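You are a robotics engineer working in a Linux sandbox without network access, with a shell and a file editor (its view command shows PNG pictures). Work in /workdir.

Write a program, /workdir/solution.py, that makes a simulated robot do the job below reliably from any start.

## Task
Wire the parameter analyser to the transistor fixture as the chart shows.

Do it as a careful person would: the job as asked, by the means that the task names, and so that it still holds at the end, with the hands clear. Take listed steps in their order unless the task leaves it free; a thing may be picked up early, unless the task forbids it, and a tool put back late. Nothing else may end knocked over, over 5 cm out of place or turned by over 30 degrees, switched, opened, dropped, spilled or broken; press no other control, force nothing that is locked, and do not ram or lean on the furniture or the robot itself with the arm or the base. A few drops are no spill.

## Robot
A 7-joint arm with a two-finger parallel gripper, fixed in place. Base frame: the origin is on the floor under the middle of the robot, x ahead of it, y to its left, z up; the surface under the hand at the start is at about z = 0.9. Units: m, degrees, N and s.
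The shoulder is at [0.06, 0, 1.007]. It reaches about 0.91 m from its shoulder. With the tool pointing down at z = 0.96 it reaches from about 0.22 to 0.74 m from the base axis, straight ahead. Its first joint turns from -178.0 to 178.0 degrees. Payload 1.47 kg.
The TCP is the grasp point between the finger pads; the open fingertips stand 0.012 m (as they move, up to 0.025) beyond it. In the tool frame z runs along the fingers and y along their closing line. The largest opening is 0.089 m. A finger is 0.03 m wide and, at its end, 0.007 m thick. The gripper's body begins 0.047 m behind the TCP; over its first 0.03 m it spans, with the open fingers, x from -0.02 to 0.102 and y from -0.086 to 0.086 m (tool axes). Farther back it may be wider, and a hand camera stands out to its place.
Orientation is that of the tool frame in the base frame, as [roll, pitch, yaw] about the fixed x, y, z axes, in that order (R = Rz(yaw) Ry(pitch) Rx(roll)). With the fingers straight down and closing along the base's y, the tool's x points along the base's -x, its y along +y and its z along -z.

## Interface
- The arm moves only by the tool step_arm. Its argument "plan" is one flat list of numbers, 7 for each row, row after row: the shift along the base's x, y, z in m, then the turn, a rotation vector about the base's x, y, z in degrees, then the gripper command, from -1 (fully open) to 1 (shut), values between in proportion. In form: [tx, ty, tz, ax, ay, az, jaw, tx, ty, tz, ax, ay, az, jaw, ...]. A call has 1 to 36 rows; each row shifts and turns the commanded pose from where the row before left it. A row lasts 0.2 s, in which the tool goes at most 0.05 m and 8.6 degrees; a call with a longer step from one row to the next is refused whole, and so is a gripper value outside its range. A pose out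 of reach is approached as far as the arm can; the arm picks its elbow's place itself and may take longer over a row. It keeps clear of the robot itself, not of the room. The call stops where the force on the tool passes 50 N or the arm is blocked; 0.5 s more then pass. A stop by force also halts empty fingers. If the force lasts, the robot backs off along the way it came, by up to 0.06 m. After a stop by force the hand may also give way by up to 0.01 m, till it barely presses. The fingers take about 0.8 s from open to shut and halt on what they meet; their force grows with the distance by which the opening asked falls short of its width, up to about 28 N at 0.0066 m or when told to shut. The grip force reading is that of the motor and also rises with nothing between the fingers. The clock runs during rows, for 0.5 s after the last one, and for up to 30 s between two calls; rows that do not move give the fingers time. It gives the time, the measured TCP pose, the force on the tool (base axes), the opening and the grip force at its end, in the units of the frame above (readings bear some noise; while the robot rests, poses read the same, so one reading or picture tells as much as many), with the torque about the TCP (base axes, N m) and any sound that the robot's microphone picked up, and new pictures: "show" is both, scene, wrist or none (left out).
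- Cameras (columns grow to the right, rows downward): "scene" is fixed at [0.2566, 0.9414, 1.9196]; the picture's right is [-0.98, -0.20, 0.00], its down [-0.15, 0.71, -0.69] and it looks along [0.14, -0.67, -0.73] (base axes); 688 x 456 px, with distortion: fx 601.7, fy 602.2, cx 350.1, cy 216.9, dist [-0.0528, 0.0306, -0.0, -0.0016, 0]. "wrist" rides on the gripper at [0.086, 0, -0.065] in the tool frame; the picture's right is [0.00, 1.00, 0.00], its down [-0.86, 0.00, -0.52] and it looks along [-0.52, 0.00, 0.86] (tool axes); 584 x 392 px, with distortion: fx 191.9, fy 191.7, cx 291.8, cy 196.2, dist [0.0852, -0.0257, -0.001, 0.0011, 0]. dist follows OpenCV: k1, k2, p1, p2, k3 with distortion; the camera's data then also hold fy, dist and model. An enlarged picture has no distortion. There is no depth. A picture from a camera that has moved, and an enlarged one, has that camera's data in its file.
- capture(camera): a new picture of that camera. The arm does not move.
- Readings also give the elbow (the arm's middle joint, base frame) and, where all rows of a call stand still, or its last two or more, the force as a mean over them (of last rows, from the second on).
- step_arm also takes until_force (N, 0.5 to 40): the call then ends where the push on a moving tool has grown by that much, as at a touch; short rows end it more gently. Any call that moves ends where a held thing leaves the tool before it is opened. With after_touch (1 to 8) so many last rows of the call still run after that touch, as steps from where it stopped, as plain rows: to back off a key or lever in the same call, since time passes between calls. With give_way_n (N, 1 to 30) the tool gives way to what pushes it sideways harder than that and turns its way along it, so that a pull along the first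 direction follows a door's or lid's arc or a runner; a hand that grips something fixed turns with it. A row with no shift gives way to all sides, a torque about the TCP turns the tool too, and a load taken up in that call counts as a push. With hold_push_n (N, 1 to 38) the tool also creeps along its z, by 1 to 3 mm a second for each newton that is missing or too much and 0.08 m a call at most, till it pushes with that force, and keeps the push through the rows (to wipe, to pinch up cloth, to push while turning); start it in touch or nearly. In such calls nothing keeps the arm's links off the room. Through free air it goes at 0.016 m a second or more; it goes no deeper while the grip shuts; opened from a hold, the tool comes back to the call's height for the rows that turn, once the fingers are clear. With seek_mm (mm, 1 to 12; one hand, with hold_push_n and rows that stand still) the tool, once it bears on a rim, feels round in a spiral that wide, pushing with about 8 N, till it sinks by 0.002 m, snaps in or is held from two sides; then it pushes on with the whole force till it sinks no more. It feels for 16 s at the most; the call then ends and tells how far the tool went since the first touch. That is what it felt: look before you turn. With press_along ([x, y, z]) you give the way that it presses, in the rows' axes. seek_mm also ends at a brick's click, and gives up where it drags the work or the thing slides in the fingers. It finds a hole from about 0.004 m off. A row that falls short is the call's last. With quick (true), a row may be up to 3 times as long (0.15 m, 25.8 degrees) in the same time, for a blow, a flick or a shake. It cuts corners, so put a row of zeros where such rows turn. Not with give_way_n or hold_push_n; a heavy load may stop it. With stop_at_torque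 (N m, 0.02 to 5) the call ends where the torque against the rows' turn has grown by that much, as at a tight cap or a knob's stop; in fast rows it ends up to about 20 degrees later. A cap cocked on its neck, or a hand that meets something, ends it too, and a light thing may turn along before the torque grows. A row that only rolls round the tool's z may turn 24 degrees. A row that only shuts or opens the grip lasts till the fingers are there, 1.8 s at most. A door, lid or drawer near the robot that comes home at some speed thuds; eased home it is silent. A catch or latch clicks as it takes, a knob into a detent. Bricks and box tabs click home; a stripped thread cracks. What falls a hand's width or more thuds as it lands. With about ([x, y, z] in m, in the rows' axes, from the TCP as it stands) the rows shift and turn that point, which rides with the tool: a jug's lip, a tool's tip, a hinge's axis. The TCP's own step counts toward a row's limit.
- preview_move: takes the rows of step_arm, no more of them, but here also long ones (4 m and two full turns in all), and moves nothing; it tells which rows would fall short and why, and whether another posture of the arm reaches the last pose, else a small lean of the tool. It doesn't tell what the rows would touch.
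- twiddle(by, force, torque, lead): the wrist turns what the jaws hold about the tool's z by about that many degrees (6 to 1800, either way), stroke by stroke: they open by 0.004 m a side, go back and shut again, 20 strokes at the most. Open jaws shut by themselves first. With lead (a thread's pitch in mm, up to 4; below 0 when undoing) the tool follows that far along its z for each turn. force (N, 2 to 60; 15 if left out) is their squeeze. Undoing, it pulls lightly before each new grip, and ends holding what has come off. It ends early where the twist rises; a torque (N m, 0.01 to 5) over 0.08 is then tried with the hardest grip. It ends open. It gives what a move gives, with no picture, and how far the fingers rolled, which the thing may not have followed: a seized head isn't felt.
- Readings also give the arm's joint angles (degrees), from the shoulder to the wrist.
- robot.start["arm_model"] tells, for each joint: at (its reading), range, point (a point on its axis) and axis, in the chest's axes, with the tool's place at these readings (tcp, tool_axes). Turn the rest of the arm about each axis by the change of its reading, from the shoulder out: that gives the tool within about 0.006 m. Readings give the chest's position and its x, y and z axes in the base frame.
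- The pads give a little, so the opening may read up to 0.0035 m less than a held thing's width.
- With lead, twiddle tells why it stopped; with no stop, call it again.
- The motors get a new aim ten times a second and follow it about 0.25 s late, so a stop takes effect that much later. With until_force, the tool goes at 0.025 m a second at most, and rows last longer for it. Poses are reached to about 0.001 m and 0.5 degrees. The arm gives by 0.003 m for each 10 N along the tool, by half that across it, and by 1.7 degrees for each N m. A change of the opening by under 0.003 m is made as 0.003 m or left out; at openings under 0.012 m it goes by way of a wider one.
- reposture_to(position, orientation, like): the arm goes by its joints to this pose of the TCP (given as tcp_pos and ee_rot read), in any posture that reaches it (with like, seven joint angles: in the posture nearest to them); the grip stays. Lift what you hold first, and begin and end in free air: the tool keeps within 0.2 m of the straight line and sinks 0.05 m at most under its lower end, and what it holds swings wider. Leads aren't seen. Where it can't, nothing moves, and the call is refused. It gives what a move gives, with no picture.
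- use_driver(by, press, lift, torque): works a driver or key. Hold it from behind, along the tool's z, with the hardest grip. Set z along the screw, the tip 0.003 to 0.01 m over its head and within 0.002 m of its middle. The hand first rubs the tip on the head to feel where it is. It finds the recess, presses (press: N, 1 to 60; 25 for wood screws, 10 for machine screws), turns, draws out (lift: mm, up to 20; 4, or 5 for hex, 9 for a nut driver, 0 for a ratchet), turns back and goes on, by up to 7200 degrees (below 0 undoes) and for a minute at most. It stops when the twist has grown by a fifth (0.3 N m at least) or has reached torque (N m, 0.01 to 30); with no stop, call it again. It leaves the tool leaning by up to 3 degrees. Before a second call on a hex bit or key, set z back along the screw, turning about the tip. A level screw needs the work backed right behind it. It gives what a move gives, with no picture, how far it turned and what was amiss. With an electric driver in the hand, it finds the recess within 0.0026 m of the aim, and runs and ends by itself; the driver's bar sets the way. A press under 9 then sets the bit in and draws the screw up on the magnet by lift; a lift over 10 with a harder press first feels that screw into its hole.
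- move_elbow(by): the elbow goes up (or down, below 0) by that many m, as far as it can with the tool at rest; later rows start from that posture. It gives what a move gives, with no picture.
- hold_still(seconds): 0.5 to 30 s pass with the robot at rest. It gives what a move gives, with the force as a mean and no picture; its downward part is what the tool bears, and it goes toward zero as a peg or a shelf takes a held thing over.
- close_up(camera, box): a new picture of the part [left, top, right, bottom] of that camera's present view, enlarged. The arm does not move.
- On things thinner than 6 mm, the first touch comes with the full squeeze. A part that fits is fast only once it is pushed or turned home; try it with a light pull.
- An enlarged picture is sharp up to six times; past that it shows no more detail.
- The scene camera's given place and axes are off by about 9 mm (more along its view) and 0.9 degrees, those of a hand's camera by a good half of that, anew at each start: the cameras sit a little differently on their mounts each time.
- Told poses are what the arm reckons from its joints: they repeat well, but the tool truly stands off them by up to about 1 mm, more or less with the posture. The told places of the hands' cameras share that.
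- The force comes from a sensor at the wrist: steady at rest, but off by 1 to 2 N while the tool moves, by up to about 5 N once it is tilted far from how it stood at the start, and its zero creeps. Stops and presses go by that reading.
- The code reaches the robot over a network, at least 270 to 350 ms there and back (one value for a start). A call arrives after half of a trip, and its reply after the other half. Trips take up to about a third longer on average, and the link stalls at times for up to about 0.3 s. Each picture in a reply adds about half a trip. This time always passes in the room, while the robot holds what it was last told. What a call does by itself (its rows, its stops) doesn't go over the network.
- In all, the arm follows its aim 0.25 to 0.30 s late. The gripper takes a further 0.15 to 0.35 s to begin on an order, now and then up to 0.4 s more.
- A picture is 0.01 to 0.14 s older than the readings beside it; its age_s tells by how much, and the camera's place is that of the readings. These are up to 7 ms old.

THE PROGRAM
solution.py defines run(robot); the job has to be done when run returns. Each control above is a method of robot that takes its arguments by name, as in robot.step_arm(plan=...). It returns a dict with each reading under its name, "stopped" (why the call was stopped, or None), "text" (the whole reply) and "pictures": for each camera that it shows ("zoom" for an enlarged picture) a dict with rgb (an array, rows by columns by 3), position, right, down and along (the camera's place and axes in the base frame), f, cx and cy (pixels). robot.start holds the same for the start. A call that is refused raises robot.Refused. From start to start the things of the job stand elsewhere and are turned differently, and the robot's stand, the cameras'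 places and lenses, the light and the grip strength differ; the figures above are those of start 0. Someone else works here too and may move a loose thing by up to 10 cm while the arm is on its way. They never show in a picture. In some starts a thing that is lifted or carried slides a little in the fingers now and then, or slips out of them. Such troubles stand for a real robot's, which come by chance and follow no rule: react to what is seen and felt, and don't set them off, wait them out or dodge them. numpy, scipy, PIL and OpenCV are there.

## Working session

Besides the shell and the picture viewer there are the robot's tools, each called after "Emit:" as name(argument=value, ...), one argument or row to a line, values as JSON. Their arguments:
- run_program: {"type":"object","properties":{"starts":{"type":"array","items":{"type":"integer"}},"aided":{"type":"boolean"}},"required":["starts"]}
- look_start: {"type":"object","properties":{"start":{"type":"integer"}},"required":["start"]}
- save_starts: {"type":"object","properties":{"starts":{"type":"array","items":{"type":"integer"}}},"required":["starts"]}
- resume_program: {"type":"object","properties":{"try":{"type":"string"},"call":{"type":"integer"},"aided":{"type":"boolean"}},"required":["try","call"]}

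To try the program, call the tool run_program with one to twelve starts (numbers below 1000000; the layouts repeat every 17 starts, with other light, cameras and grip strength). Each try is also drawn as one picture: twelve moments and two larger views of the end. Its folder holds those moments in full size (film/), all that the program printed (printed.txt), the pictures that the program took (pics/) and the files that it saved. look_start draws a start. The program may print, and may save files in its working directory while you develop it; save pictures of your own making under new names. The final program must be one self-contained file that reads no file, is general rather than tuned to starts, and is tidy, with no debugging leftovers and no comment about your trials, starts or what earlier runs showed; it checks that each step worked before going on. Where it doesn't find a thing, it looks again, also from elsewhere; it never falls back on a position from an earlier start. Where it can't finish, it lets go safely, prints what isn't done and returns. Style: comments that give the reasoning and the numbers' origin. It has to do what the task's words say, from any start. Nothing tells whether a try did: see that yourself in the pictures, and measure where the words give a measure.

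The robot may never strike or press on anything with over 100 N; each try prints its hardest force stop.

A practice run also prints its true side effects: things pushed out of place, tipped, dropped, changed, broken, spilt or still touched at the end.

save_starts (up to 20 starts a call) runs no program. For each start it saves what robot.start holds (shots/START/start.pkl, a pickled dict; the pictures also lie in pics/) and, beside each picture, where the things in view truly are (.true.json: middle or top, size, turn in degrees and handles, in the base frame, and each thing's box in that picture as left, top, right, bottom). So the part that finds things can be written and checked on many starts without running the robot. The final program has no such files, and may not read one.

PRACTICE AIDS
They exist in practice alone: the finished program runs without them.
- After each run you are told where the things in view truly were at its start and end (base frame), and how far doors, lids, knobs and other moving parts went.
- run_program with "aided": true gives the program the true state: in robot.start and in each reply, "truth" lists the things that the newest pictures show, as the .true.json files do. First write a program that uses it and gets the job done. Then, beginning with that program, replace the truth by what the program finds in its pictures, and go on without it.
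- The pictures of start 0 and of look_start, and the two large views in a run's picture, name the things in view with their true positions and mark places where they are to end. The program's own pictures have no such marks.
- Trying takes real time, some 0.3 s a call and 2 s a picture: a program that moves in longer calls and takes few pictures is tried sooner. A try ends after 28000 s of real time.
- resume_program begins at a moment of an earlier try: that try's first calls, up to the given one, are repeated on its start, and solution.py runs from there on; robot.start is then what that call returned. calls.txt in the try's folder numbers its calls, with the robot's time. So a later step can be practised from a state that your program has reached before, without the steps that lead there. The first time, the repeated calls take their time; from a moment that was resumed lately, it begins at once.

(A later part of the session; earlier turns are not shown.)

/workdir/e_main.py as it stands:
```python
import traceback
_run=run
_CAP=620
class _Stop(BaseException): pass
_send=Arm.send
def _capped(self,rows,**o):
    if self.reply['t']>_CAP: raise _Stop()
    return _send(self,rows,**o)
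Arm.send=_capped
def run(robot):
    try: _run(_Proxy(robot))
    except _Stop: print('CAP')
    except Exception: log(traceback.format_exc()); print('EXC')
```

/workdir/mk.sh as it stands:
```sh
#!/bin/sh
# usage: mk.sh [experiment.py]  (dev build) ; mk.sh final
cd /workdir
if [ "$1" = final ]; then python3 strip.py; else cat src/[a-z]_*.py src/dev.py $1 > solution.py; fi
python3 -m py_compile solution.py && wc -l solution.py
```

```bash
cd /workdir && cat src/g_wire.py
```

```text
# ---------------------------------------------------------------- plugging in

# Where the pin's tip stands in the tool frame after a firm grasp, and how deep it goes when seated.
USUAL_TIP, SEATED_DEPTH = np.array([0.0125, 0.0, 0.0495]), 0.0142
# The socket's spring holds a plug up at this depth.
BOUND_DEPTH = 0.0103
# A plug with a cord squeezed under it may click all the same, but stands 2 to 4 mm too high.
# Those that sit right are felt to within 0.7 mm of each other.
MOST_PROUD = 0.0013
# A plug that runs true passes the spring at 10 to 24 N. From about 34 N it slides in the fingers, and
# the bent arm would drive them onto the box; so a plug that resists is gripped anew, not forced.
MOST_PUSH = 26
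# The ways (back, left) by which the pin brushes cords off a socket before the third and the
# fourth push. They keep clear of the plugs beside it and of the clamp on the fixture.
SWEEPS = ((), (), ((0.024, 0), (0, 0), (-0.03, 0.022), (-0.04, 0), (-0.03, -0.022), (-0.008, 0)),
          ((-0.03, 0), (0.018, 0.007), (0.024, 0), (0.018, -0.007)))
# The arm yields about half a millimetre for each newton; a little less is safe to correct by.
YIELD = np.array([0.00025, 0.00025, 0.00045])
# Where along the hand to set the pin down. Feeling round finds the hole from about 5 mm off.
PROBES = (0.0005, 0.0065, -0.0055)
# This opening frees a standing plug and keeps the fingers off its neighbours.
RELEASED = 0.022
BLOCKED = "a cord stays under it"


class Wirer(Handler):
    """Takes plugs to their sockets."""

    def __init__(self, arm):
        super().__init__(arm)
        # Leads that have been held upright for long; their cords keep the bend.
        self.bent = set()
        self.faults = []

    def routes(self, grasp, box, index, tip=USUAL_TIP):
        """Poses that bring a plug from its grasp to just over a socket: the short way round, then the long."""
        swing = wrap(self.azimuth - grasp.azimuth)
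        for way in (1, -1) if swing < 0 else (-1, 1):
            # Twenty degrees off square keep the last joint off its stop.
            axes = lean(box.azimuth + 160 * way, PICK_TILT - 90)
            over = box.socket(index) - axes @ tip
            front = over + UP * 0.07 - heading(box.azimuth) * 0.12
            turning = [grasp.pose(0.12, self.on_table(front - 0.05 * self.ahead), swing + way * angle)
                       for angle in (0, 90) if way * swing > 0]
            yield [grasp.pose(0.04), *turning, (front, axes), (over + UP * 0.07, axes), (over + UP * 0.014, axes)]

    def push(self, zero, over):
        """Push the held plug down step by step; over is the hand's place with an upright pin on the
        socket's mouth. Gives 'seated', 'missed', 'jammed' (in the mouth) or 'stuck'."""
        arm = self.arm
        square = arm.axes
        arm.shift(-UP * 0.022, step=0.003, until_force=2.5)
        record = []  # dev
        force, depth, limit = 0.0, 0.0, MOST_PUSH
        sought = rocked = False
        for _ in range(18):
            if not sought and force > 3.5 and depth < 0.0025:
                sought = True
                arm.send([np.zeros(6)] * 3, hold_push_n=5, seek_mm=6, press_along=[0, 0, -1])
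                arm.take_reading(arm.look())
                record.append('S')  # dev
            elif not rocked and force > 13:
                # A pin that is a little askew binds; rocking it round lets it find its line.
                rocked, pivot = True, arm.place + arm.axes @ USUAL_TIP + UP * 0.006
                tilts = [turn(heading(way), 2.0) for way in range(0, 361, 45)] + [np.eye(3)]
                arm.move(*[(pivot + tilt @ (arm.place - pivot), tilt @ arm.axes) for tilt in tilts], step=0.001)
                record.append('R')  # dev
            else:
                # The arm bends under the push. Following the side force and undoing the turn keep the pin square.
                bent = Rotation.from_matrix(square @ arm.tool_axes.T).as_rotvec(degrees=True)
                arm.send([np.r_[(arm.force - zero) * YIELD * [1, 1, 0] - UP * 0.0025, 0.8 * bent]])
            force, depth = (arm.force - zero)[2], (over - arm.tcp)[2]
            record.append(f"{depth * 1000:.1f}:{force:.0f}({np.hypot(*(arm.force - zero)[:2]):.0f})")  # dev
            # In its socket the pin goes 4 mm deep at once, and 8 mm by about 10 N.
            missed, jammed = sought and depth < 0.0025, force > 15 and depth < 0.006
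            if depth > BOUND_DEPTH + 0.0015:
                # Past the spring it needs no more force, unless a cord lies under it.
                limit = min(limit, max(force + 4, 19))
            if ("snap" in arm.heard or missed or jammed or force > limit
                    or depth > SEATED_DEPTH + 0.006 or arm.width < SQUARE_HOLD[0]):
                break
        # Take the strain out of the arm, short of pulling at the plug.
        for _ in range(2):
            arm.move((arm.place + (arm.force - zero - UP * 2) * YIELD, square), step=0.01)
        result = "seated" if "snap" in arm.heard else "missed" if missed else "jammed" if jammed else "stuck"
        log('push', result, *record)
        return result

    def straighten(self, over):
        """A plug that leans in the fingers jams in the socket's mouth. Under a push it drops in
        as the hand swings about the pin's tip toward its proper place; True if it did."""
        arm = self.arm
        axis = arm.axes[:, 1] * np.sign((over - arm.look().tcp) @ np.cross(arm.axes[:, 1], UP))
        arm.shift(-UP * 0.005, step=0.002)
        pivot, load, tilt = arm.place + arm.axes @ USUAL_TIP, arm.force[2], turn(axis, 3)
        for _ in range(7):
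            arm.move((pivot + tilt @ (arm.place - pivot), tilt @ arm.axes), step=0.001)
            log('swung', arm.force, load, (arm.tcp + arm.tool_axes @ USUAL_TIP - pivot) * 1000, axis)
            if arm.force[2] < load - 4:
                self.press_home()
                return True
        return False

    def seat(self, tip, box, index):
        """Get the plug that is held over a socket into it: 'seated', or what went wrong."""
        arm, axes, back = self.arm, self.arm.axes, heading(box.azimuth)
        # Between the pads the plug can be out of place only along the hand.
        along = np.cross(axes[:, 1], UP)
        along *= np.sign(along @ back)
        zero, arm.heard = arm.force, ""

        def pin_at(offset, height):
            return box.socket(index) + offset + UP * height - axes @ tip, axes

        def lift(height):
            self.carry((np.r_[arm.place[:2], pin_at(0.0, height)[0][2]], axes), step=0.005)

        def go_exactly(pose):
            self.carry(pose, step=0.01)
            arm.take_reading(arm.look())
            arm.move(pose, step=0.005)

        for sweep in SWEEPS:
            # A touch on the top tells how far the pin reaches; a plug that has slid far is taken anew.
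            lift(0.014)
            self.carry(pin_at(back * 0.018, 0.009))
            arm.move(pin_at(back * 0.018, -0.008), step=0.002, until_force=3)
            longer = (arm.look().tcp - pin_at(back * 0.018, 0.0)[0])[2]
            log('touch', round(longer * 1000, 1))
            if not -0.005 < longer < 0.007:
                return "it sits badly in the fingers"
            tip = tip - UP @ axes * longer
            if sweep:
                # Going up first frees any cord that the plug has been holding down.
                way = [box.point(*point) - box.centre for point in sweep]
                lift(0.06)
                self.carry(pin_at(way[0], 0.06), pin_at(way[0], 0.012), step=0.01)
                self.carry(*[pin_at(offset, 0.002) for offset in way], step=0.005, until_force=3)
                log('swept', arm.reply['stopped'])
            over = pin_at(0.0, 0.0)[0]
            for probe in PROBES:
                lift(0.006)
                go_exactly(pin_at(probe * along, 0.006))
                result = self.push(zero, over)
                if result != "missed":
                    break
            if result == "seated":
                self.press_home()
                log('depth', round((over - arm.tcp)[2] * 1000, 1))
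                if not self.stands_proud(box, index, axes):
                    return result
            elif result == "missed" or arm.width < SQUARE_HOLD[0] or (result == "jammed" and not self.straighten(over)):
                return "its pin did not enter"
            # Let go, the plug stands up straight in its socket; so it is taken anew there.
            tip = USUAL_TIP
            arm.grip(RELEASED)
            go_exactly(pin_at(0.0, -BOUND_DEPTH))
            arm.grip(0.0)
            if not self.pluck(zero):
                # A very tight socket lifts its box before it lets go; the plug gets a last push and stays.
                if self.push(zero, pin_at(0.0, 0.0)[0]) != "seated":
                    self.faults.append(f"the plug in {box.socket_name(index)} did not click home")
                self.press_home()
                return "seated"
        return BLOCKED

    def pluck(self, zero):
        """Pull the held plug out, so briskly that the light box can't follow; True if it came."""
        self.arm.shift(UP * 0.022)
        came = (zero - self.arm.force)[2] < 6
        log('plucked', self.arm.heard, self.arm.force - zero)
        if came:
            self.arm.heard = ""
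        else:
            self.arm.shift(-UP * 0.022, step=0.002)
        return came

    def press_home(self):
        """A plug clicks about a millimetre short of its seat, and slides on at 10 N."""
        before = self.arm.tcp  # dev
        self.arm.shift(-UP * 0.014, step=0.002, until_force=13)
        log('pressed', ((before - self.arm.tcp)[2] * 1000).round(1), self.arm.force)

    def stands_proud(self, box, index, axes):
        """Let a plug go, and feel with the fingers' lowest corners whether its shoulders stand higher than
        is usual on this box. The hand's own depth doesn't tell, since a plug may slide in the grip."""
        arm, across = self.arm, axes[:, 1]
        place = box.socket(index) + UP * (BODY_FRONT - BODY_REAR) - axes @ (FINGER_CORNER * [-1, 1, 1])
        place += across * ((arm.tcp - place) @ across)
        arm.grip(RELEASED)
        arm.move((place + UP * 0.014, axes), step=0.01)
        # Fingers that brush the cord as they close go on to squeeze. So they shut, then open to pass the relief.
        arm.grip(0.0)
        arm.grip(0.009)
        arm.move((place - UP * 0.005, axes), step=0.0015, until_force=4)
        height = (arm.look().tcp - place)[2]
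        usual = np.median(box.shoulders or height)
        box.shoulders.append(height)
        log('proud', round(height * 1000, 1), round((height - usual) * 1000, 1), arm.width, arm.force, bool(arm.reply['stopped']))
        return height > usual + MOST_PROUD

    def way_in(self, pose):
        """The poses by which the open hand comes to a plug that stands in a socket."""
        place, axes = pose
        return [(place - axes[:, 2] * 0.11 + UP * 0.09, axes), (place - axes[:, 2] * 0.05, axes)]

    def insert(self, grasp, route, tip, box, index):
        """Seat the held plug in its socket and leave it there; if it won't go, lay it back."""
        arm, passed, result = self.arm, [], None
        widest = (SQUARE_HOLD if arm.width < SQUARE_HOLD[1] else ROLLED_HOLD)[1]
        for pose in route:
            if not self.draw(pose):
                result = "its lead is caught"
            elif arm.width > widest:
                result = "it is skew in the fingers"
            if result:
                break
            passed.append(pose)
        else:
            result = self.seat(tip, box, index)
            if result == "seated":
                arm.grip(0.024)
                arm.move(*self.way_in((arm.place, route[-1][1]))[::-1])
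                return
            self.carry((np.r_[arm.place[:2], route[-2][0][2]], route[-2][1]), step=0.01)
        for pose in passed[:len(route) - 1][::-1]:
            self.draw(pose)
        self.lay_down(grasp, grasp.point)
        if result == BLOCKED:
            self.unblock(box, index)
        raise Trouble(f"the plug did not go into the {box.name}: {result}")

    def unblock(self, box, index):
        """Take out the plug whose cord keeps springing back over a socket; it is put in again later.
        Cords arch toward the other box, so it is the nearest one on the outer side."""
        side = 1 if box is self.boxes[0] else -1
        outer = [other for other in box.plugged if (index - other) * side > 0]
        if outer:
            self.unplug(box, min(outer, key=lambda other: abs(index - other)), box.point(-0.22, -0.07 * side), side)

    def unplug(self, box, index, place, side):
        """Pull a plug out again and lay it at a place on the bench, pointing to this side."""
        arm, grasp = self.arm, Grasp(self.on_table(place), self.azimuth + 90 * side)
        for _, *route in self.routes(grasp, box, index):
            seated = (route[-1][0] - UP * (0.014 + SEATED_DEPTH), route[-1][1])
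            approach = [grasp.pose(0.2), *route[:-2], *self.way_in(seated)]
            if self.stage(*approach, seated):
                break
        else:
            raise Trouble(f"the plug in the {box.name} is out of reach")
        arm.opening = 0.024
        arrived = arm.move(*approach)
        arm.take_reading(arm.look())
        zero = arm.force
        if arrived and arm.move(seated, step=0.005, until_force=6):
            arm.grip(0.0)
        if not (ANY_HOLD[0] < arm.width < ROLLED_HOLD[1] and self.pluck(zero)):
            raise Trouble(f"the plug in the {box.name} did not come out")
        self.bent.add(box.plugged.pop(index))
        log('unplugged')
        for pose in (*route[-2::-1], grasp.pose(0.3)):
            self.draw(pose)
        self.lay_down(grasp, grasp.point)

    def connect(self, colour, box, index):
        """One attempt to get one of this lead's plugs into a socket, or at least nearer to that."""
        def foreseen(plug):
            grasp = next(self.plug_grasps(plug, True))
            return [grasp.pose(), *next(self.routes(grasp, box, index))]

        plug = self.locate(colour, 1 if box is self.boxes[0] else -1, foreseen)
        if not plug:
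            if not self.haul(colour):
                if not self.seated_ends(colour):
                    raise Trouble(f"the {colour} lead was not found")
                # Drawn across the bench by its seated end, the lead brings the lost plug into the open.
                analyser, fixture = self.boxes
                near_fixture = fixture.outside(self.lost_at) < analyser.outside(self.lost_at)
                away, side = (analyser, 1) if near_fixture else (fixture, -1)
                self.unplug(*self.seated_ends(colour)[0], away.point(-0.27, side * 0.19), side)
            return
        ready = not (self.is_tucked(plug) or self.tries(plug.centre) % 4)
        grasps = list(filter(self.promising, self.plug_grasps(plug, True))) if ready else []
        for way, grasp in product((0, 1), grasps):
            if self.can_go(grasp.pose(0.07), grasp.pose(), *list(self.routes(grasp, box, index))[way]):
                break
        else:
            return self.relocate(plug)
        view = self.take(grasp, ROLLED_HOLD, True) if colour in self.bent else self.take(grasp, SQUARE_HOLD)
        tip = grasp.point + PIN_TIP * heading(grasp.azimuth) + UP * max(PLUG_WIDTH, self.arm.width) / 2
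        tip = (tip - view.tcp) @ view.tool_axes * [1, 0, 1]
        log('tip', tip * 1000, 'way', way)
        self.bent.add(colour)
        self.insert(grasp, list(self.routes(grasp, box, index, tip))[way], tip, box, index)
        self.bent.remove(colour)
        box.plugged[index] = colour

    def wire(self, ends):
        """Make these connections (colour, box, socket) lead by lead; one that keeps resisting is left open."""
        for colour in dict.fromkeys(end[0] for end in ends):
            for attempt in range(14):
                still_open = [end for end in ends if end[0] == colour and end[2] not in end[1].plugged]
                if still_open:
                    end = still_open[attempt // 7 % len(still_open)]
                    log('=====', colour, end[1].name, end[2])
                    self.persist(lambda: self.connect(*end), 1)
                if self.snagged:
                    self.snagged = False
                    for box in self.boxes:
                        self.unpinch(box, [colour])

    def lying_plugs(self):
        """From a new map: the places of each colour's plugs on the bench."""
        self.overlook()
        bench = self.map.on_bench(0.0)
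        return {colour: [plug.centre for plug in self.mapped_plugs(colour) if self.map.at(bench, plug.centre) > 0.5][:2]
                for colour in COLOURS}

    def layering(self):
        """For each lead, those that lie on top of it."""
        plugs = self.lying_plugs()
        # From nearer to the robot the fingers hide no cord. Eight close-ups show the crossings sharply.
        place, axes = self.high_pose(self.azimuth)
        self.arm.move((place - 0.12 * self.ahead, axes))
        middle = self.on_table(np.mean([box.point(-BOX_FRONT, 0.0) for box in self.boxes], axis=0))
        views = [self.arm.look_at([middle - self.ahead * (front + a) + self.left * (left + b)
                                   for a in (0, 0.19) for b in (0, 0.26)])
                 for front in (0.0, 0.18) for left in (-0.5, -0.25, 0.0, 0.25)]
        on_top = cords_on_top(Patch(views, self.map.grid, self.hidden), plugs)
        log('on top', {k: v for k, v in on_top.items() if v}, 'unseen', [k for k, v in plugs.items() if len(v) < 2])
        return on_top

    def in_order(self, ends, on_top):
        """The connections lead by lead. Leads go from the boxes outward, so that no loose one gets
        buried; but each waits for those on top of it, which it would carry onto the boxes."""
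        plugs = {colour: np.array(places or [np.zeros(3)]) for colour, places in self.lying_plugs().items()}
        order, met = [], set()

        def queue(colour):
            if colour not in met:
                met.add(colour)
                for upper in on_top[colour]:
                    queue(upper)
                order.append(colour)

        def drag(colour, box, index):
            return np.linalg.norm(plugs[colour] - box.socket(index), axis=1).max()

        for colour in sorted(COLOURS, key=lambda lead: (not self.seated_ends(lead), self.in_front(plugs[lead]).mean())):
            queue(colour)
        log('order', order)
        # Of a lead's two ends, that one goes first which drags the other plug the least.
        return sorted(ends, key=lambda end: (order.index(end[0]), drag(*end)))

    def inspect(self, box):
        """The sockets that have lost their plug; cords may hide one, so look from three sides."""
        empty = set()
        self.go_over()
        for aside in (0.0, 0.1, -0.1):
            self.arm.move(camera_pose(box.point(-0.22, aside) + UP * 0.24, box.azimuth, 28))
            view = self.arm.look_at(box.corners())
            # A bare socket matches by over 0.9, and one with a plug in it by under 0.8.
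            empty |= {index for index in box.plugged if spot_socket(view, box.socket(index), 0.002)[1] > 0.85}
            log('stands', box.name, [round(spot_socket(view, box.socket(index), 0.002)[1], 2) for index in range(SOCKETS)])
        return empty
```

```bash
cd /workdir && cat src/h_free.py src/i_chart.py src/d_bench.py
```

```text
# ---------------------------------------------------------------- a cord that is caught under a box

# The boxes stand on four low feet, this far in from the corners. A cord that runs behind a front
# foot can't be drawn out, since its plug is thicker than the gap under the box. So the box is
# tipped on its rear feet and slid back until its front feet have stepped over the cord.
FOOT_INSET = 0.02
FOOT_ASIDE = BOX_HALF_WIDTH - FOOT_INSET
WHEELBASE = BOX_BACK - FOOT_INSET
# Tipped by this many degrees, a box rests on its rear edge too. Then it slides without jerks.
STEP_TILT = 15
# The handle is a plug in the middle socket, held high on its body at this place between the pads.
HANDLE_HEIGHT, HANDLE_PAD = 0.023, np.array([0.0, 0.0, 0.012])
# Lift alone would take about what a seated plug holds, 14 N. So the pads face nearly fore and aft,
# and add a tipping moment by turning ahead of the box by the plug's play in its socket (degrees).
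HANDLE_SWING, HANDLE_LEAN, HANDLE_PLAY = 60, 30, 6
# A box of 34 N slides under 20 N; much more means that it has met something.
MOST_DRAG = 30


class Freer(Wirer):
    """Frees a lead that is caught under a box."""

    def plugs_beside(self, box, side):
        """The plugs on the table at this side of a box, best first."""
        self.go_over()
        patch = self.look_down(box.point(-0.03, side * (BOX_HALF_WIDTH + 0.05)), self.azimuth, 0.11)
        plugs = [plug for colour in COLOURS for plug in find_plugs(patch, colour, 0.001, 0.55)] if patch else []
        log('beside', [(p.colour, box.local(p.centre)[:2], round(p.azimuth, 1), round(p.score, 2)) for p in plugs])
        return sorted(plugs, key=lambda plug: -plug.score)

    def caught_plug(self, box, side):
        """A plug at this side of a box whose cord runs under the box, or None."""
        for plug in self.plugs_beside(box, side):
            if (box.local(plug.centre)[0] > -BOX_FRONT and box.outside(plug.centre) > 0.012
                    and min(box.outside(plug.point(along)) for along in (-0.06, -0.1, -0.14)) < -0.005):
                return plug
        return None

    def track(self, box, shift):
        """Measure a box from the hand that holds it, after that has moved by this much."""
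        view = self.arm.look()
        box.pose[:3] += shift
        guess = box.pose.copy()
        # The plug swivels in its socket, so the hand doesn't know how the box has turned.
        for swing in (0, 6, -6, 12, -12):
            box.pose = guess + [0, 0, 0, swing, 0]
            sightings = [seen for seen in sightings_in(view, self.boxes, 0.008) if self.boxes[seen[1]] is box]
            if len(sightings) > 1:
                adjust(sightings, self.boxes, self.arm.mount, False)
                return
        box.pose = guess
        log('unseen')

    def slide(self, box, side, goal, tilt):
        """Slide a box to a goal pose by the plug in its middle socket, tipped by this much."""
        arm, level = self.arm, box.centre[2]
        back, left = heading(box.azimuth), heading(box.azimuth + 90)
        square = lean(box.azimuth + side * HANDLE_SWING, HANDLE_LEAN)
        across_pads = side * heading(box.azimuth + side * HANDLE_SWING)
        handle = box.centre + UP * HANDLE_HEIGHT

        def arc(angle, height):
            """How tipping moves a point at this height over the sockets."""
            lever = UP * (box.height + height) - back * WHEELBASE
            return turn(left, angle) @ lever - lever

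        def hand(point, angle=0.0, lead=0.0):
            """The tool's pose on a handle that would be at this point if the box stood flat."""
            axes = turn(left, angle) @ turn(across_pads, lead) @ square
            return point + arc(angle, HANDLE_HEIGHT) - axes @ HANDLE_PAD, axes

        def held():
            return arm.tcp + arm.tool_axes @ HANDLE_PAD

        def tipped():
            return np.degrees(max(box.centre[2] - level, 0.0) / WHEELBASE) * (tilt > 0)

        approach = [hand(handle - square[:, 2] * 0.06 + UP * 0.07), hand(handle - square[:, 2] * 0.06)]
        if not self.stage(*approach, hand(handle), hand(goal[:3] + UP * HANDLE_HEIGHT, tilt)):
            raise Trouble(f"the {box.name} is out of reach")
        arm.opening = 0.032
        if not (arm.move(*approach) and arm.move(hand(handle), step=0.005, until_force=6)):
            raise Trouble(f"the way to the {box.name} is blocked")
        zero, arm.heard = arm.force, ""
        arm.grip(0.0)
        last, aim = held(), handle.copy()
        log('handle', arm.width, (arm.force - zero).round(1))
        try:
            if not ANY_HOLD[0] < arm.width < ANY_HOLD[1]:
                raise Trouble(f"the plug in the {box.name} was not gripped")
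            if tilt:
                # The arm gives a few millimetres under the load.
                aim += back * 0.003 + UP * 0.002
                arm.move(hand(aim, 0, HANDLE_PLAY), hand(aim, tilt / 2, HANDLE_PLAY), hand(aim, tilt, HANDLE_PLAY / 2),
                         step=0.0015)
            for _ in range(30):
                self.track(box, held() - last)
                last, load = held(), zero - arm.force
                missing = (goal[:3] - box.centre + arc(tipped(), 0.0)) * [1, 1, 0]
                log('go', 'miss', (missing[:2] * 1000).round(1), 'tipped', round(tipped(), 1), 'hand', round((last - handle)[2] * 1000, 1), 'yaw', round(box.azimuth - goal[3], 1), 'load', load.round(1), 'w', arm.width, arm.heard)
                if "pop" in arm.heard or np.linalg.norm(load) > MOST_DRAG:
                    raise Trouble("the plug came out" if "pop" in arm.heard else f"the {box.name} is stuck")
                if tipped() < 0.35 * tilt:
                    raise Trouble(f"the {box.name} did not tip")
                if missing @ back * np.sign((goal[:3] - handle) @ back) < 0.003:
                    return
                if tilt:
                    # On its rear feet the box steers like a trailer that is pushed by its drawbar.
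                    steer = -1.5 * WHEELBASE * np.radians(goal[3] - box.azimuth) / max(missing @ back, 0.015)
                    way = heading(box.azimuth) + heading(box.azimuth + 90) * np.clip(steer, -0.6, 0.6)
                    aim += min(missing @ back, 0.006) * way
                else:
                    aim += missing * min(0.012 / np.linalg.norm(missing), 1)
                arm.move(hand(aim, tilt, HANDLE_PLAY / 2 * (tilt > 0)), step=0.003)
            raise Trouble(f"the {box.name} did not get there")
        finally:
            # However far the box has come, set it down there and take the strain out of the arm.
            angle = tipped()
            box.pose[:3] -= arc(angle, 0.0)
            aim = held() - arc(angle, HANDLE_HEIGHT)
            arm.move(hand(aim, angle / 2), hand(aim), step=0.002)
            for _ in range(3):
                log('ease', (arm.force - zero).round(1), arm.heard)
                if np.linalg.norm(arm.force - zero) > 4:
                    arm.shift((arm.force - zero) * YIELD)
            self.press_home()
            arm.grip(0.032)
            arm.move((arm.place - square[:, 2] * 0.06, square), (arm.place - square[:, 2] * 0.06 + UP * 0.08, square))
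            self.overlook()
            self.measure(box, box.pose)

    def lies_in_front(self, box, colour):
        """Whether this cord is seen to pass in front of a box's left and of its right front foot."""
        patch, across = self.front_strip(box)
        found = (patch.paint(colour) > 0.4).any(axis=0)
        shares = np.array([found[np.abs(across - side * FOOT_ASIDE) < 0.02].mean() for side in (1, -1)])
        log('in front', shares)
        return shares > 0.7

    def step_over(self, box, side, plug, handle):
        """Step a box back over the cord of this plug and slide it home again."""
        home, feet = box.pose.copy(), np.array([FOOT_ASIDE, -FOOT_ASIDE])
        # A lead lies nearly straight. Each foot goes so far that its line shows in front of the box.
        near, far = box.local(np.array([plug.centre, plug.point(-0.3)]))
        line = near[0] + (feet - near[1]) * (far[0] - near[0]) / (far[1] - near[1])
        steps = np.clip(line + BOX_FRONT + 0.008, 0.02, 0.09)

        def move_box(steps, tilt):
            swing = np.degrees((steps[1] - steps[0]) / (2 * FOOT_ASIDE))
            goal = home + np.r_[heading(home[3]) * steps.mean(), swing, 0]
            log('===== slide', steps, tilt)
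            self.wire([handle])
            if handle[2] in box.plugged:
                self.slide(box, side, goal, tilt)

        # The chart stands close behind, so the box doesn't go much farther than that.
        farthest = steps.mean() + 0.04
        for _ in range(8):
            # A box that stops short may have gone far enough, so the cord decides.
            self.persist(lambda: move_box(steps, STEP_TILT), 1)
            clear = self.lies_in_front(box, plug.colour)
            gone = (box.point(0.0, feet) - box.point(0.0, feet, home)) @ heading(home[3])
            if clear.all() or gone.mean() > farthest:
                break
            steps = gone + np.where(clear, 0.006, 0.018)
        # On the way home the feet push the cord ahead of them; going a little too far leaves it in the open.
        for back in (-0.015, 0.015):
            self.persist(lambda: move_box(np.full(2, back), 0), 3)

    def free_leads(self, ends):
        """Free the leads that run under a box or that it stands on."""
        for box, side in zip(self.boxes, (1, -1)):
            plug = self.caught_plug(box, side)
            if plug:
                self.step_over(box, side, plug, next(end for end in ends if end[1:] == (box, SOCKETS // 2)))
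            self.unpinch(box, [colour for colour in COLOURS if colour not in box.plugged.values()])


# ---------------------------------------------------------------- reading the chart

# The chart stands about this far behind the sockets and leans back by this many degrees. That
# only serves to see it roughly square; its colour bars then give its exact lie.
CHART_BACK, CHART_LEAN, CHART_CELL = 0.19, 10, 0.001
# Its print, in lengths of a colour bar: the rows' pitch, and how far from a bar's left end the
# analyser's and the fixture's socket are named.
ROW_PITCH = 0.22
NAME_COLUMNS = ((-0.66, -0.03), (1.03, 1.40))


def find_bars(colours, seen):
    """Left and right end (column, row) of each hue's bar in an upright picture of the chart."""
    colours = cv2.GaussianBlur(colours, (0, 0), 1.0)
    # The paper is the lightest colourless thing about.
    darkest = colours.min(-1) * seen
    tone = colours / np.median(colours[darkest >= np.percentile(darkest, 92)], axis=0)
    hue, chroma = hue_and_chroma(tone)
    nearest = np.argmin([np.abs(wrap(hue - middle)) for middle, _ in HUES.values()], axis=0)
    bars = {}
    for number, colour in enumerate(HUES):
        # Closing along the bar bridges the word that is printed on it.
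        paint = np.uint8(seen & (nearest == number) & (chroma > 0.2) & (chroma > 0.35 * tone.max(-1)))
        paint = cv2.morphologyEx(paint, cv2.MORPH_CLOSE, np.ones((1, 55)))
        for outline in cv2.findContours(paint, cv2.RETR_EXTERNAL, cv2.CHAIN_APPROX_SIMPLE)[0]:
            middle, size, angle = cv2.minAreaRect(outline)
            length, height = max(size), min(size)
            half = length / 2 * heading(angle if size[0] > size[1] else angle + 90)[:2]
            # A bar is about 15 cm long and a ninth as high.
            if (0.1 < length * CHART_CELL < 0.22 and 6 * height < length < 14 * height
                    and cv2.contourArea(outline) > 0.6 * length * height and abs(half[0]) > 0.45 * length):
                bars[colour] = np.array([middle - half, middle + half])[::1 if half[0] > 0 else -1]
    return bars


def chart_layout(view, plane):
    """Each hue's row, counted from the topmost, and a map from (bar lengths, rows) to points; or None."""
    bars = find_bars(*view.sample(plane))
    if len(bars) < len(HUES):
        return None
    colours = sorted(bars, key=lambda colour: bars[colour][:, 1].mean())
    ends = np.array([bars[colour] for colour in colours])
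    gaps = np.diff(ends[..., 1].mean(1)) / (ROW_PITCH * np.linalg.norm(ends[:, 1] - ends[:, 0], axis=1).mean())
    rows = np.r_[0, np.cumsum(np.rint(gaps))].astype(int)
    homography, _ = cv2.findHomography(np.float64([(end, row) for row in rows for end in (0, 1)]), ends.reshape(-1, 2))
    if homography is None:
        return None

    def points(across, down):
        cells = cv2.perspectiveTransform(np.stack(np.meshgrid(np.float64(across), np.float64(down)), -1), homography)
        return grid_point(plane, cells[..., 1:], cells[..., :1])

    return dict(zip(rows, colours)), points


def word_in(ink):
    """The word in the middle of a patch (ink is bright), cut to its outline and brought to one size."""
    ink = cv2.GaussianBlur(ink - np.median(ink), (0, 0), 0.8)
    height, width = ink.shape
    pieces, _ = ndimage.label(ink > 0.5 * np.percentile(ink[height // 4:-height // 4, width // 4:-width // 4], 97))
    # Neighbouring words and the paper's edge run out of the patch, and grain is small.
    letters = np.array([(rows.start, columns.start, rows.stop, columns.stop)
                        for rows, columns in ndimage.find_objects(pieces)
                        if 0 < rows.start < rows.stop - 0.15 * height and rows.stop < height
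                        and 0 < columns.start and columns.stop < width])
    if not len(letters):
        return np.zeros((24, 48), np.float32)
    (top, left), (bottom, right) = letters[:, :2].min(0), letters[:, 2:].max(0)
    return cv2.GaussianBlur(cv2.resize(ink[top:bottom, left:right], (48, 24)), (0, 0), 1.0)


def socket_names(box):
    """Pictures of the names that are printed in front of a box's sockets."""
    ink = box.grey(box.portrait) * (-1 if box.name == "analyser" else 1)
    back, left = np.moveaxis(box.local(box.top_grid(box.pose, 0.0, PORTRAIT_CELL))[..., :2], -1, 0)
    band = ink[(back[:, 0] < -0.012) & (back[:, 0] > -0.046)]
    return [word_in(band[:, np.abs(left[0] - (SOCKETS // 2 - index) * PITCH) < 0.021]) for index in range(SOCKETS)]


def chart_in(view, plane, boxes):
    """(colour, analyser's socket, fixture's socket) for each row; None unless all of it reads clearly."""
    layout = chart_layout(view, plane)
    if not layout:
        return None
    hues, points = layout
    # The black and the white row may lie above, between or below the others.
    for first in range(max(hues) - SOCKETS + 1, 1):
        rows, sockets = range(first, first + SOCKETS), []
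        for box, (start, stop) in zip(boxes, NAME_COLUMNS):
            # Chart and boxes share their type, so the names are matched as pictures.
            across, down = np.arange(start, stop, 0.004), np.linspace(-0.8, 0.8, 88)
            words = [word_in(-view.sample(points(across, row + down))[0].mean(-1)) for row in rows]
            names = socket_names(box)
            scores = np.array([[correlate(word, name)[0, 0] * bool(name.any()) for name in names] for word in words])
            log('chart', box.name, scores.argmax(1), scores.max(1).round(2), (scores.max(1) - np.sort(scores)[:, -2]).round(2))
            if scores.max(1).min() > 0.6 and len(set(scores.argmax(1))) == SOCKETS:
                sockets.append(scores.argmax(1).tolist())
        plain = sorted(set(rows) - set(hues),
                       key=lambda row: view.sample(points([0.1, 0.15, 0.85, 0.9], [row]))[0].mean())
        if len(sockets) == 2 and len(plain) == 2:
            colours = {**hues, plain[0]: "black", plain[1]: "white"}
            return list(zip([colours[row] for row in rows], *sockets))
    return None


def read_chart(bench):
    """Look at the chart, from several places if need be, until it reads clearly."""
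    arm, middle = bench.arm, sum(box.centre for box in bench.boxes) / 2
    slope = turn(bench.left, CHART_LEAN) @ UP
    plane = (middle + bench.ahead * CHART_BACK + slope * np.arange(0.36, -0.1, -CHART_CELL)[:, None, None]
             + bench.left * np.arange(0.5, -0.5, -CHART_CELL)[:, None])
    for near, aside in product((0.13, 0.2, 0.08), (0.0, 0.14, -0.14)):
        # The hand can't lean much further without twisting the arm; the wide lens still takes the chart in.
        place = middle - bench.ahead * near + bench.left * aside + UP * (0.32 + 0.4 * near)
        arm.move(camera_pose(place, bench.azimuth, 28))
        layout = chart_layout(arm.look(), plane)
        if layout:
            hues, points = layout
            close = arm.look_at(points([NAME_COLUMNS[0][0], NAME_COLUMNS[1][1]], [max(hues) - SOCKETS, SOCKETS]))
            chart = chart_in(close, plane, bench.boxes)
            if chart:
                return chart
    raise Trouble("the chart could not be read")


# ---------------------------------------------------------------- the bench

NOMINAL_TABLE = 0.9
# The hand camera sees the whole bench from here: distance from the base axis, height over the table.
OVERVIEW_REACH, OVERVIEW_HEIGHT = 0.42, 0.46
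# The elbow-up posture with a straight wrist, apart from the first joint.
EASY_POSTURE = [-30, 0, 100, 0, 80, 0]
# A plug in its socket, with the first bend of its cord.
STANDING_HEIGHT = 0.05


class Bench:
    """What is known of the work place."""

    def __init__(self, arm):
        self.arm = arm
        self.chain = Chain(arm.robot.start)
        self.table = NOMINAL_TABLE
        self.azimuth = 0.0
        self.boxes = []

    @property
    def ahead(self):
        return heading(self.azimuth)

    @property
    def left(self):
        return heading(self.azimuth + 90)

    def high_pose(self, azimuth, aside=0.0):
        place = self.ahead * OVERVIEW_REACH + self.left * aside + UP * (self.table + OVERVIEW_HEIGHT)
        return camera_pose(place, azimuth, 0)

    def go_over(self):
        """Take the hand to where it overlooks the bench."""
        pose = self.high_pose(self.azimuth)
        if not self.arm.reposture(*pose, [self.azimuth, *EASY_POSTURE]):
            self.arm.move(pose)

    def face(self, point, azimuth, tilt, distance):
        """Aim the hand camera at a point."""
        self.arm.move(camera_pose(point - distance * lean(azimuth, tilt)[:, 2], azimuth, tilt))

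    def hidden(self, view, points):
        """Which of these points the view can't see for the fingers or the boxes."""
        solids = [view.tcp + block_points(block, 1.0) @ view.tool_axes.T
                  for block in hand_blocks(self.arm.width)[:11]]
        if points[0, 0, 2] < self.table + 0.03:
            solids += [np.vstack([box.corners(), box.corners() - UP * box.height]) for box in self.boxes]
            solids += [box.socket(index) + block_points((-0.009, 0.009, -0.009, 0.009, 0, STANDING_HEIGHT), 1.0)
                       for box in self.boxes for index in box.plugged]
        # Outlines are drawn in an ideal camera, where edges stay straight.
        size, focal = 1400, 350.0

        def ideal(places):
            local = (places - view.place) @ view.axes
            return local[..., :2] / np.maximum(local[..., 2:], 0.005) * focal + size / 2

        cover = np.zeros((size, size), np.uint8)
        for solid in solids:
            cv2.fillConvexPoly(cover, cv2.convexHull(np.int32(np.rint(ideal(solid)))), 1)
        pixels = np.float32(ideal(points))
        return cv2.remap(cv2.dilate(cover, np.ones((3, 3))), pixels[..., 0], pixels[..., 1], cv2.INTER_NEAREST) > 0

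    def survey(self):
        """Find the boxes, then fit them and the camera's mount to views from several sides."""
        arm = self.arm
        # Shut fingers hide the least.
        arm.grip(0.012)
        for self.azimuth in (0, 45, -45, 90, -90, 20, -20):
            self.go_over()
            view = arm.look()
            self.boxes = boxes_in(view, self.table)
            if self.boxes:
                break
        else:
            raise Trouble("the analyser and the fixture were not found")
        self.azimuth = azimuth_of(sum(heading(box.azimuth) for box in self.boxes))
        sightings = sightings_in(view, self.boxes, 0.005)
        analyser, fixture = self.boxes
        portraits, camera_places = [], []
        # Turning the hand about two different axes tells the camera's offset from the boxes' places.
        for box, swing, tilt in ((analyser, 0, 0), (analyser, 70, 20), (analyser, 150, -55),
                                 (fixture, 0, 0), (fixture, -70, 20), (fixture, -150, -55)):
            self.face(box.point(-0.02 if tilt else -0.04, 0.0), self.azimuth + swing, tilt, 0.26)
            view = arm.look_at(box.corners() if tilt == 0 else box.socket([-0.7, SOCKETS - 0.3]))
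            camera_places.append((view.picture["position"] - arm.tcp) @ view.tool_axes)
            sightings += sightings_in(view, self.boxes, 0.010)
            arm.mount = adjust(sightings, self.boxes, arm.mount, True)
            if tilt == 0:
                portraits.append(view.picture)
            elif tilt < 0:
                self.go_over()
        # Even the camera's told place may be some millimetres from the data sheet's. Over hands that
        # are turned so many ways, the errors of the TCP reading cancel.
        arm.on_hand = np.mean(camera_places, axis=0)
        log('on hand', (arm.on_hand - CAMERA_PLACE) * 1000)
        for box, picture in zip(self.boxes, portraits):
            box.portrait = arm.view(picture).sample(box.top_grid(box.pose, 0.0, PORTRAIT_CELL))[0]
            box.home = box.centre.copy()
        # The sockets' discs stand half a millimetre proud of the tops.
        self.table = min(box.centre[2] - box.height for box in self.boxes) - 0.0005
        log('mount', arm.mount.tolist()); log('boxes', [x.pose.tolist() for x in self.boxes], 'table', self.table, 'az', self.azimuth)

    def follow_boxes(self, view):
        """Boxes are loose. Measure anew any that this view shows out of place; True if there was one."""
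        moved = False
        for box in self.boxes:
            pose, score = box.match(view, 0.002, 0.006, [-1, 0, 1])
            if score > 0.4 and np.linalg.norm(pose[:2] - box.pose[:2]) < 0.0015 and abs(pose[3] - box.pose[3]) < 0.7:
                continue
            far_pose, far_score = box.match(view, 0.003, 0.12, np.arange(-36, 37, 3))
            self.measure(box, far_pose if far_score > score + 0.05 else pose)
            moved = True
        return moved

    def measure(self, box, guess):
        """Measure a box from close above, where it stands within 1 cm and 3 degrees of the guess."""
        known = box.pose
        for aside in (0.0, 0.07, -0.07):
            box.pose = guess
            self.face(box.point(-0.04, aside), self.azimuth, 0, 0.28)
            view = self.arm.look_at(box.corners())
            box.pose, score = box.match(view, 0.001, 0.01, np.arange(-3, 3.1, 0.5))
            if score > 0.45:
                adjust(sightings_in(view, self.boxes, 0.005), self.boxes, self.arm.mount, False)
                log('measured', box.name, box.pose, score)
                return
        box.pose = known
        raise Trouble(f"the {box.name} was not found again")
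```

```bash
cd /workdir && sed -i 's/_CAP=620/_CAP=3200/' e_main.py && cp solution.py bak/final_062.py && ./mk.sh e_main.py
```

```text
2059 solution.py
```

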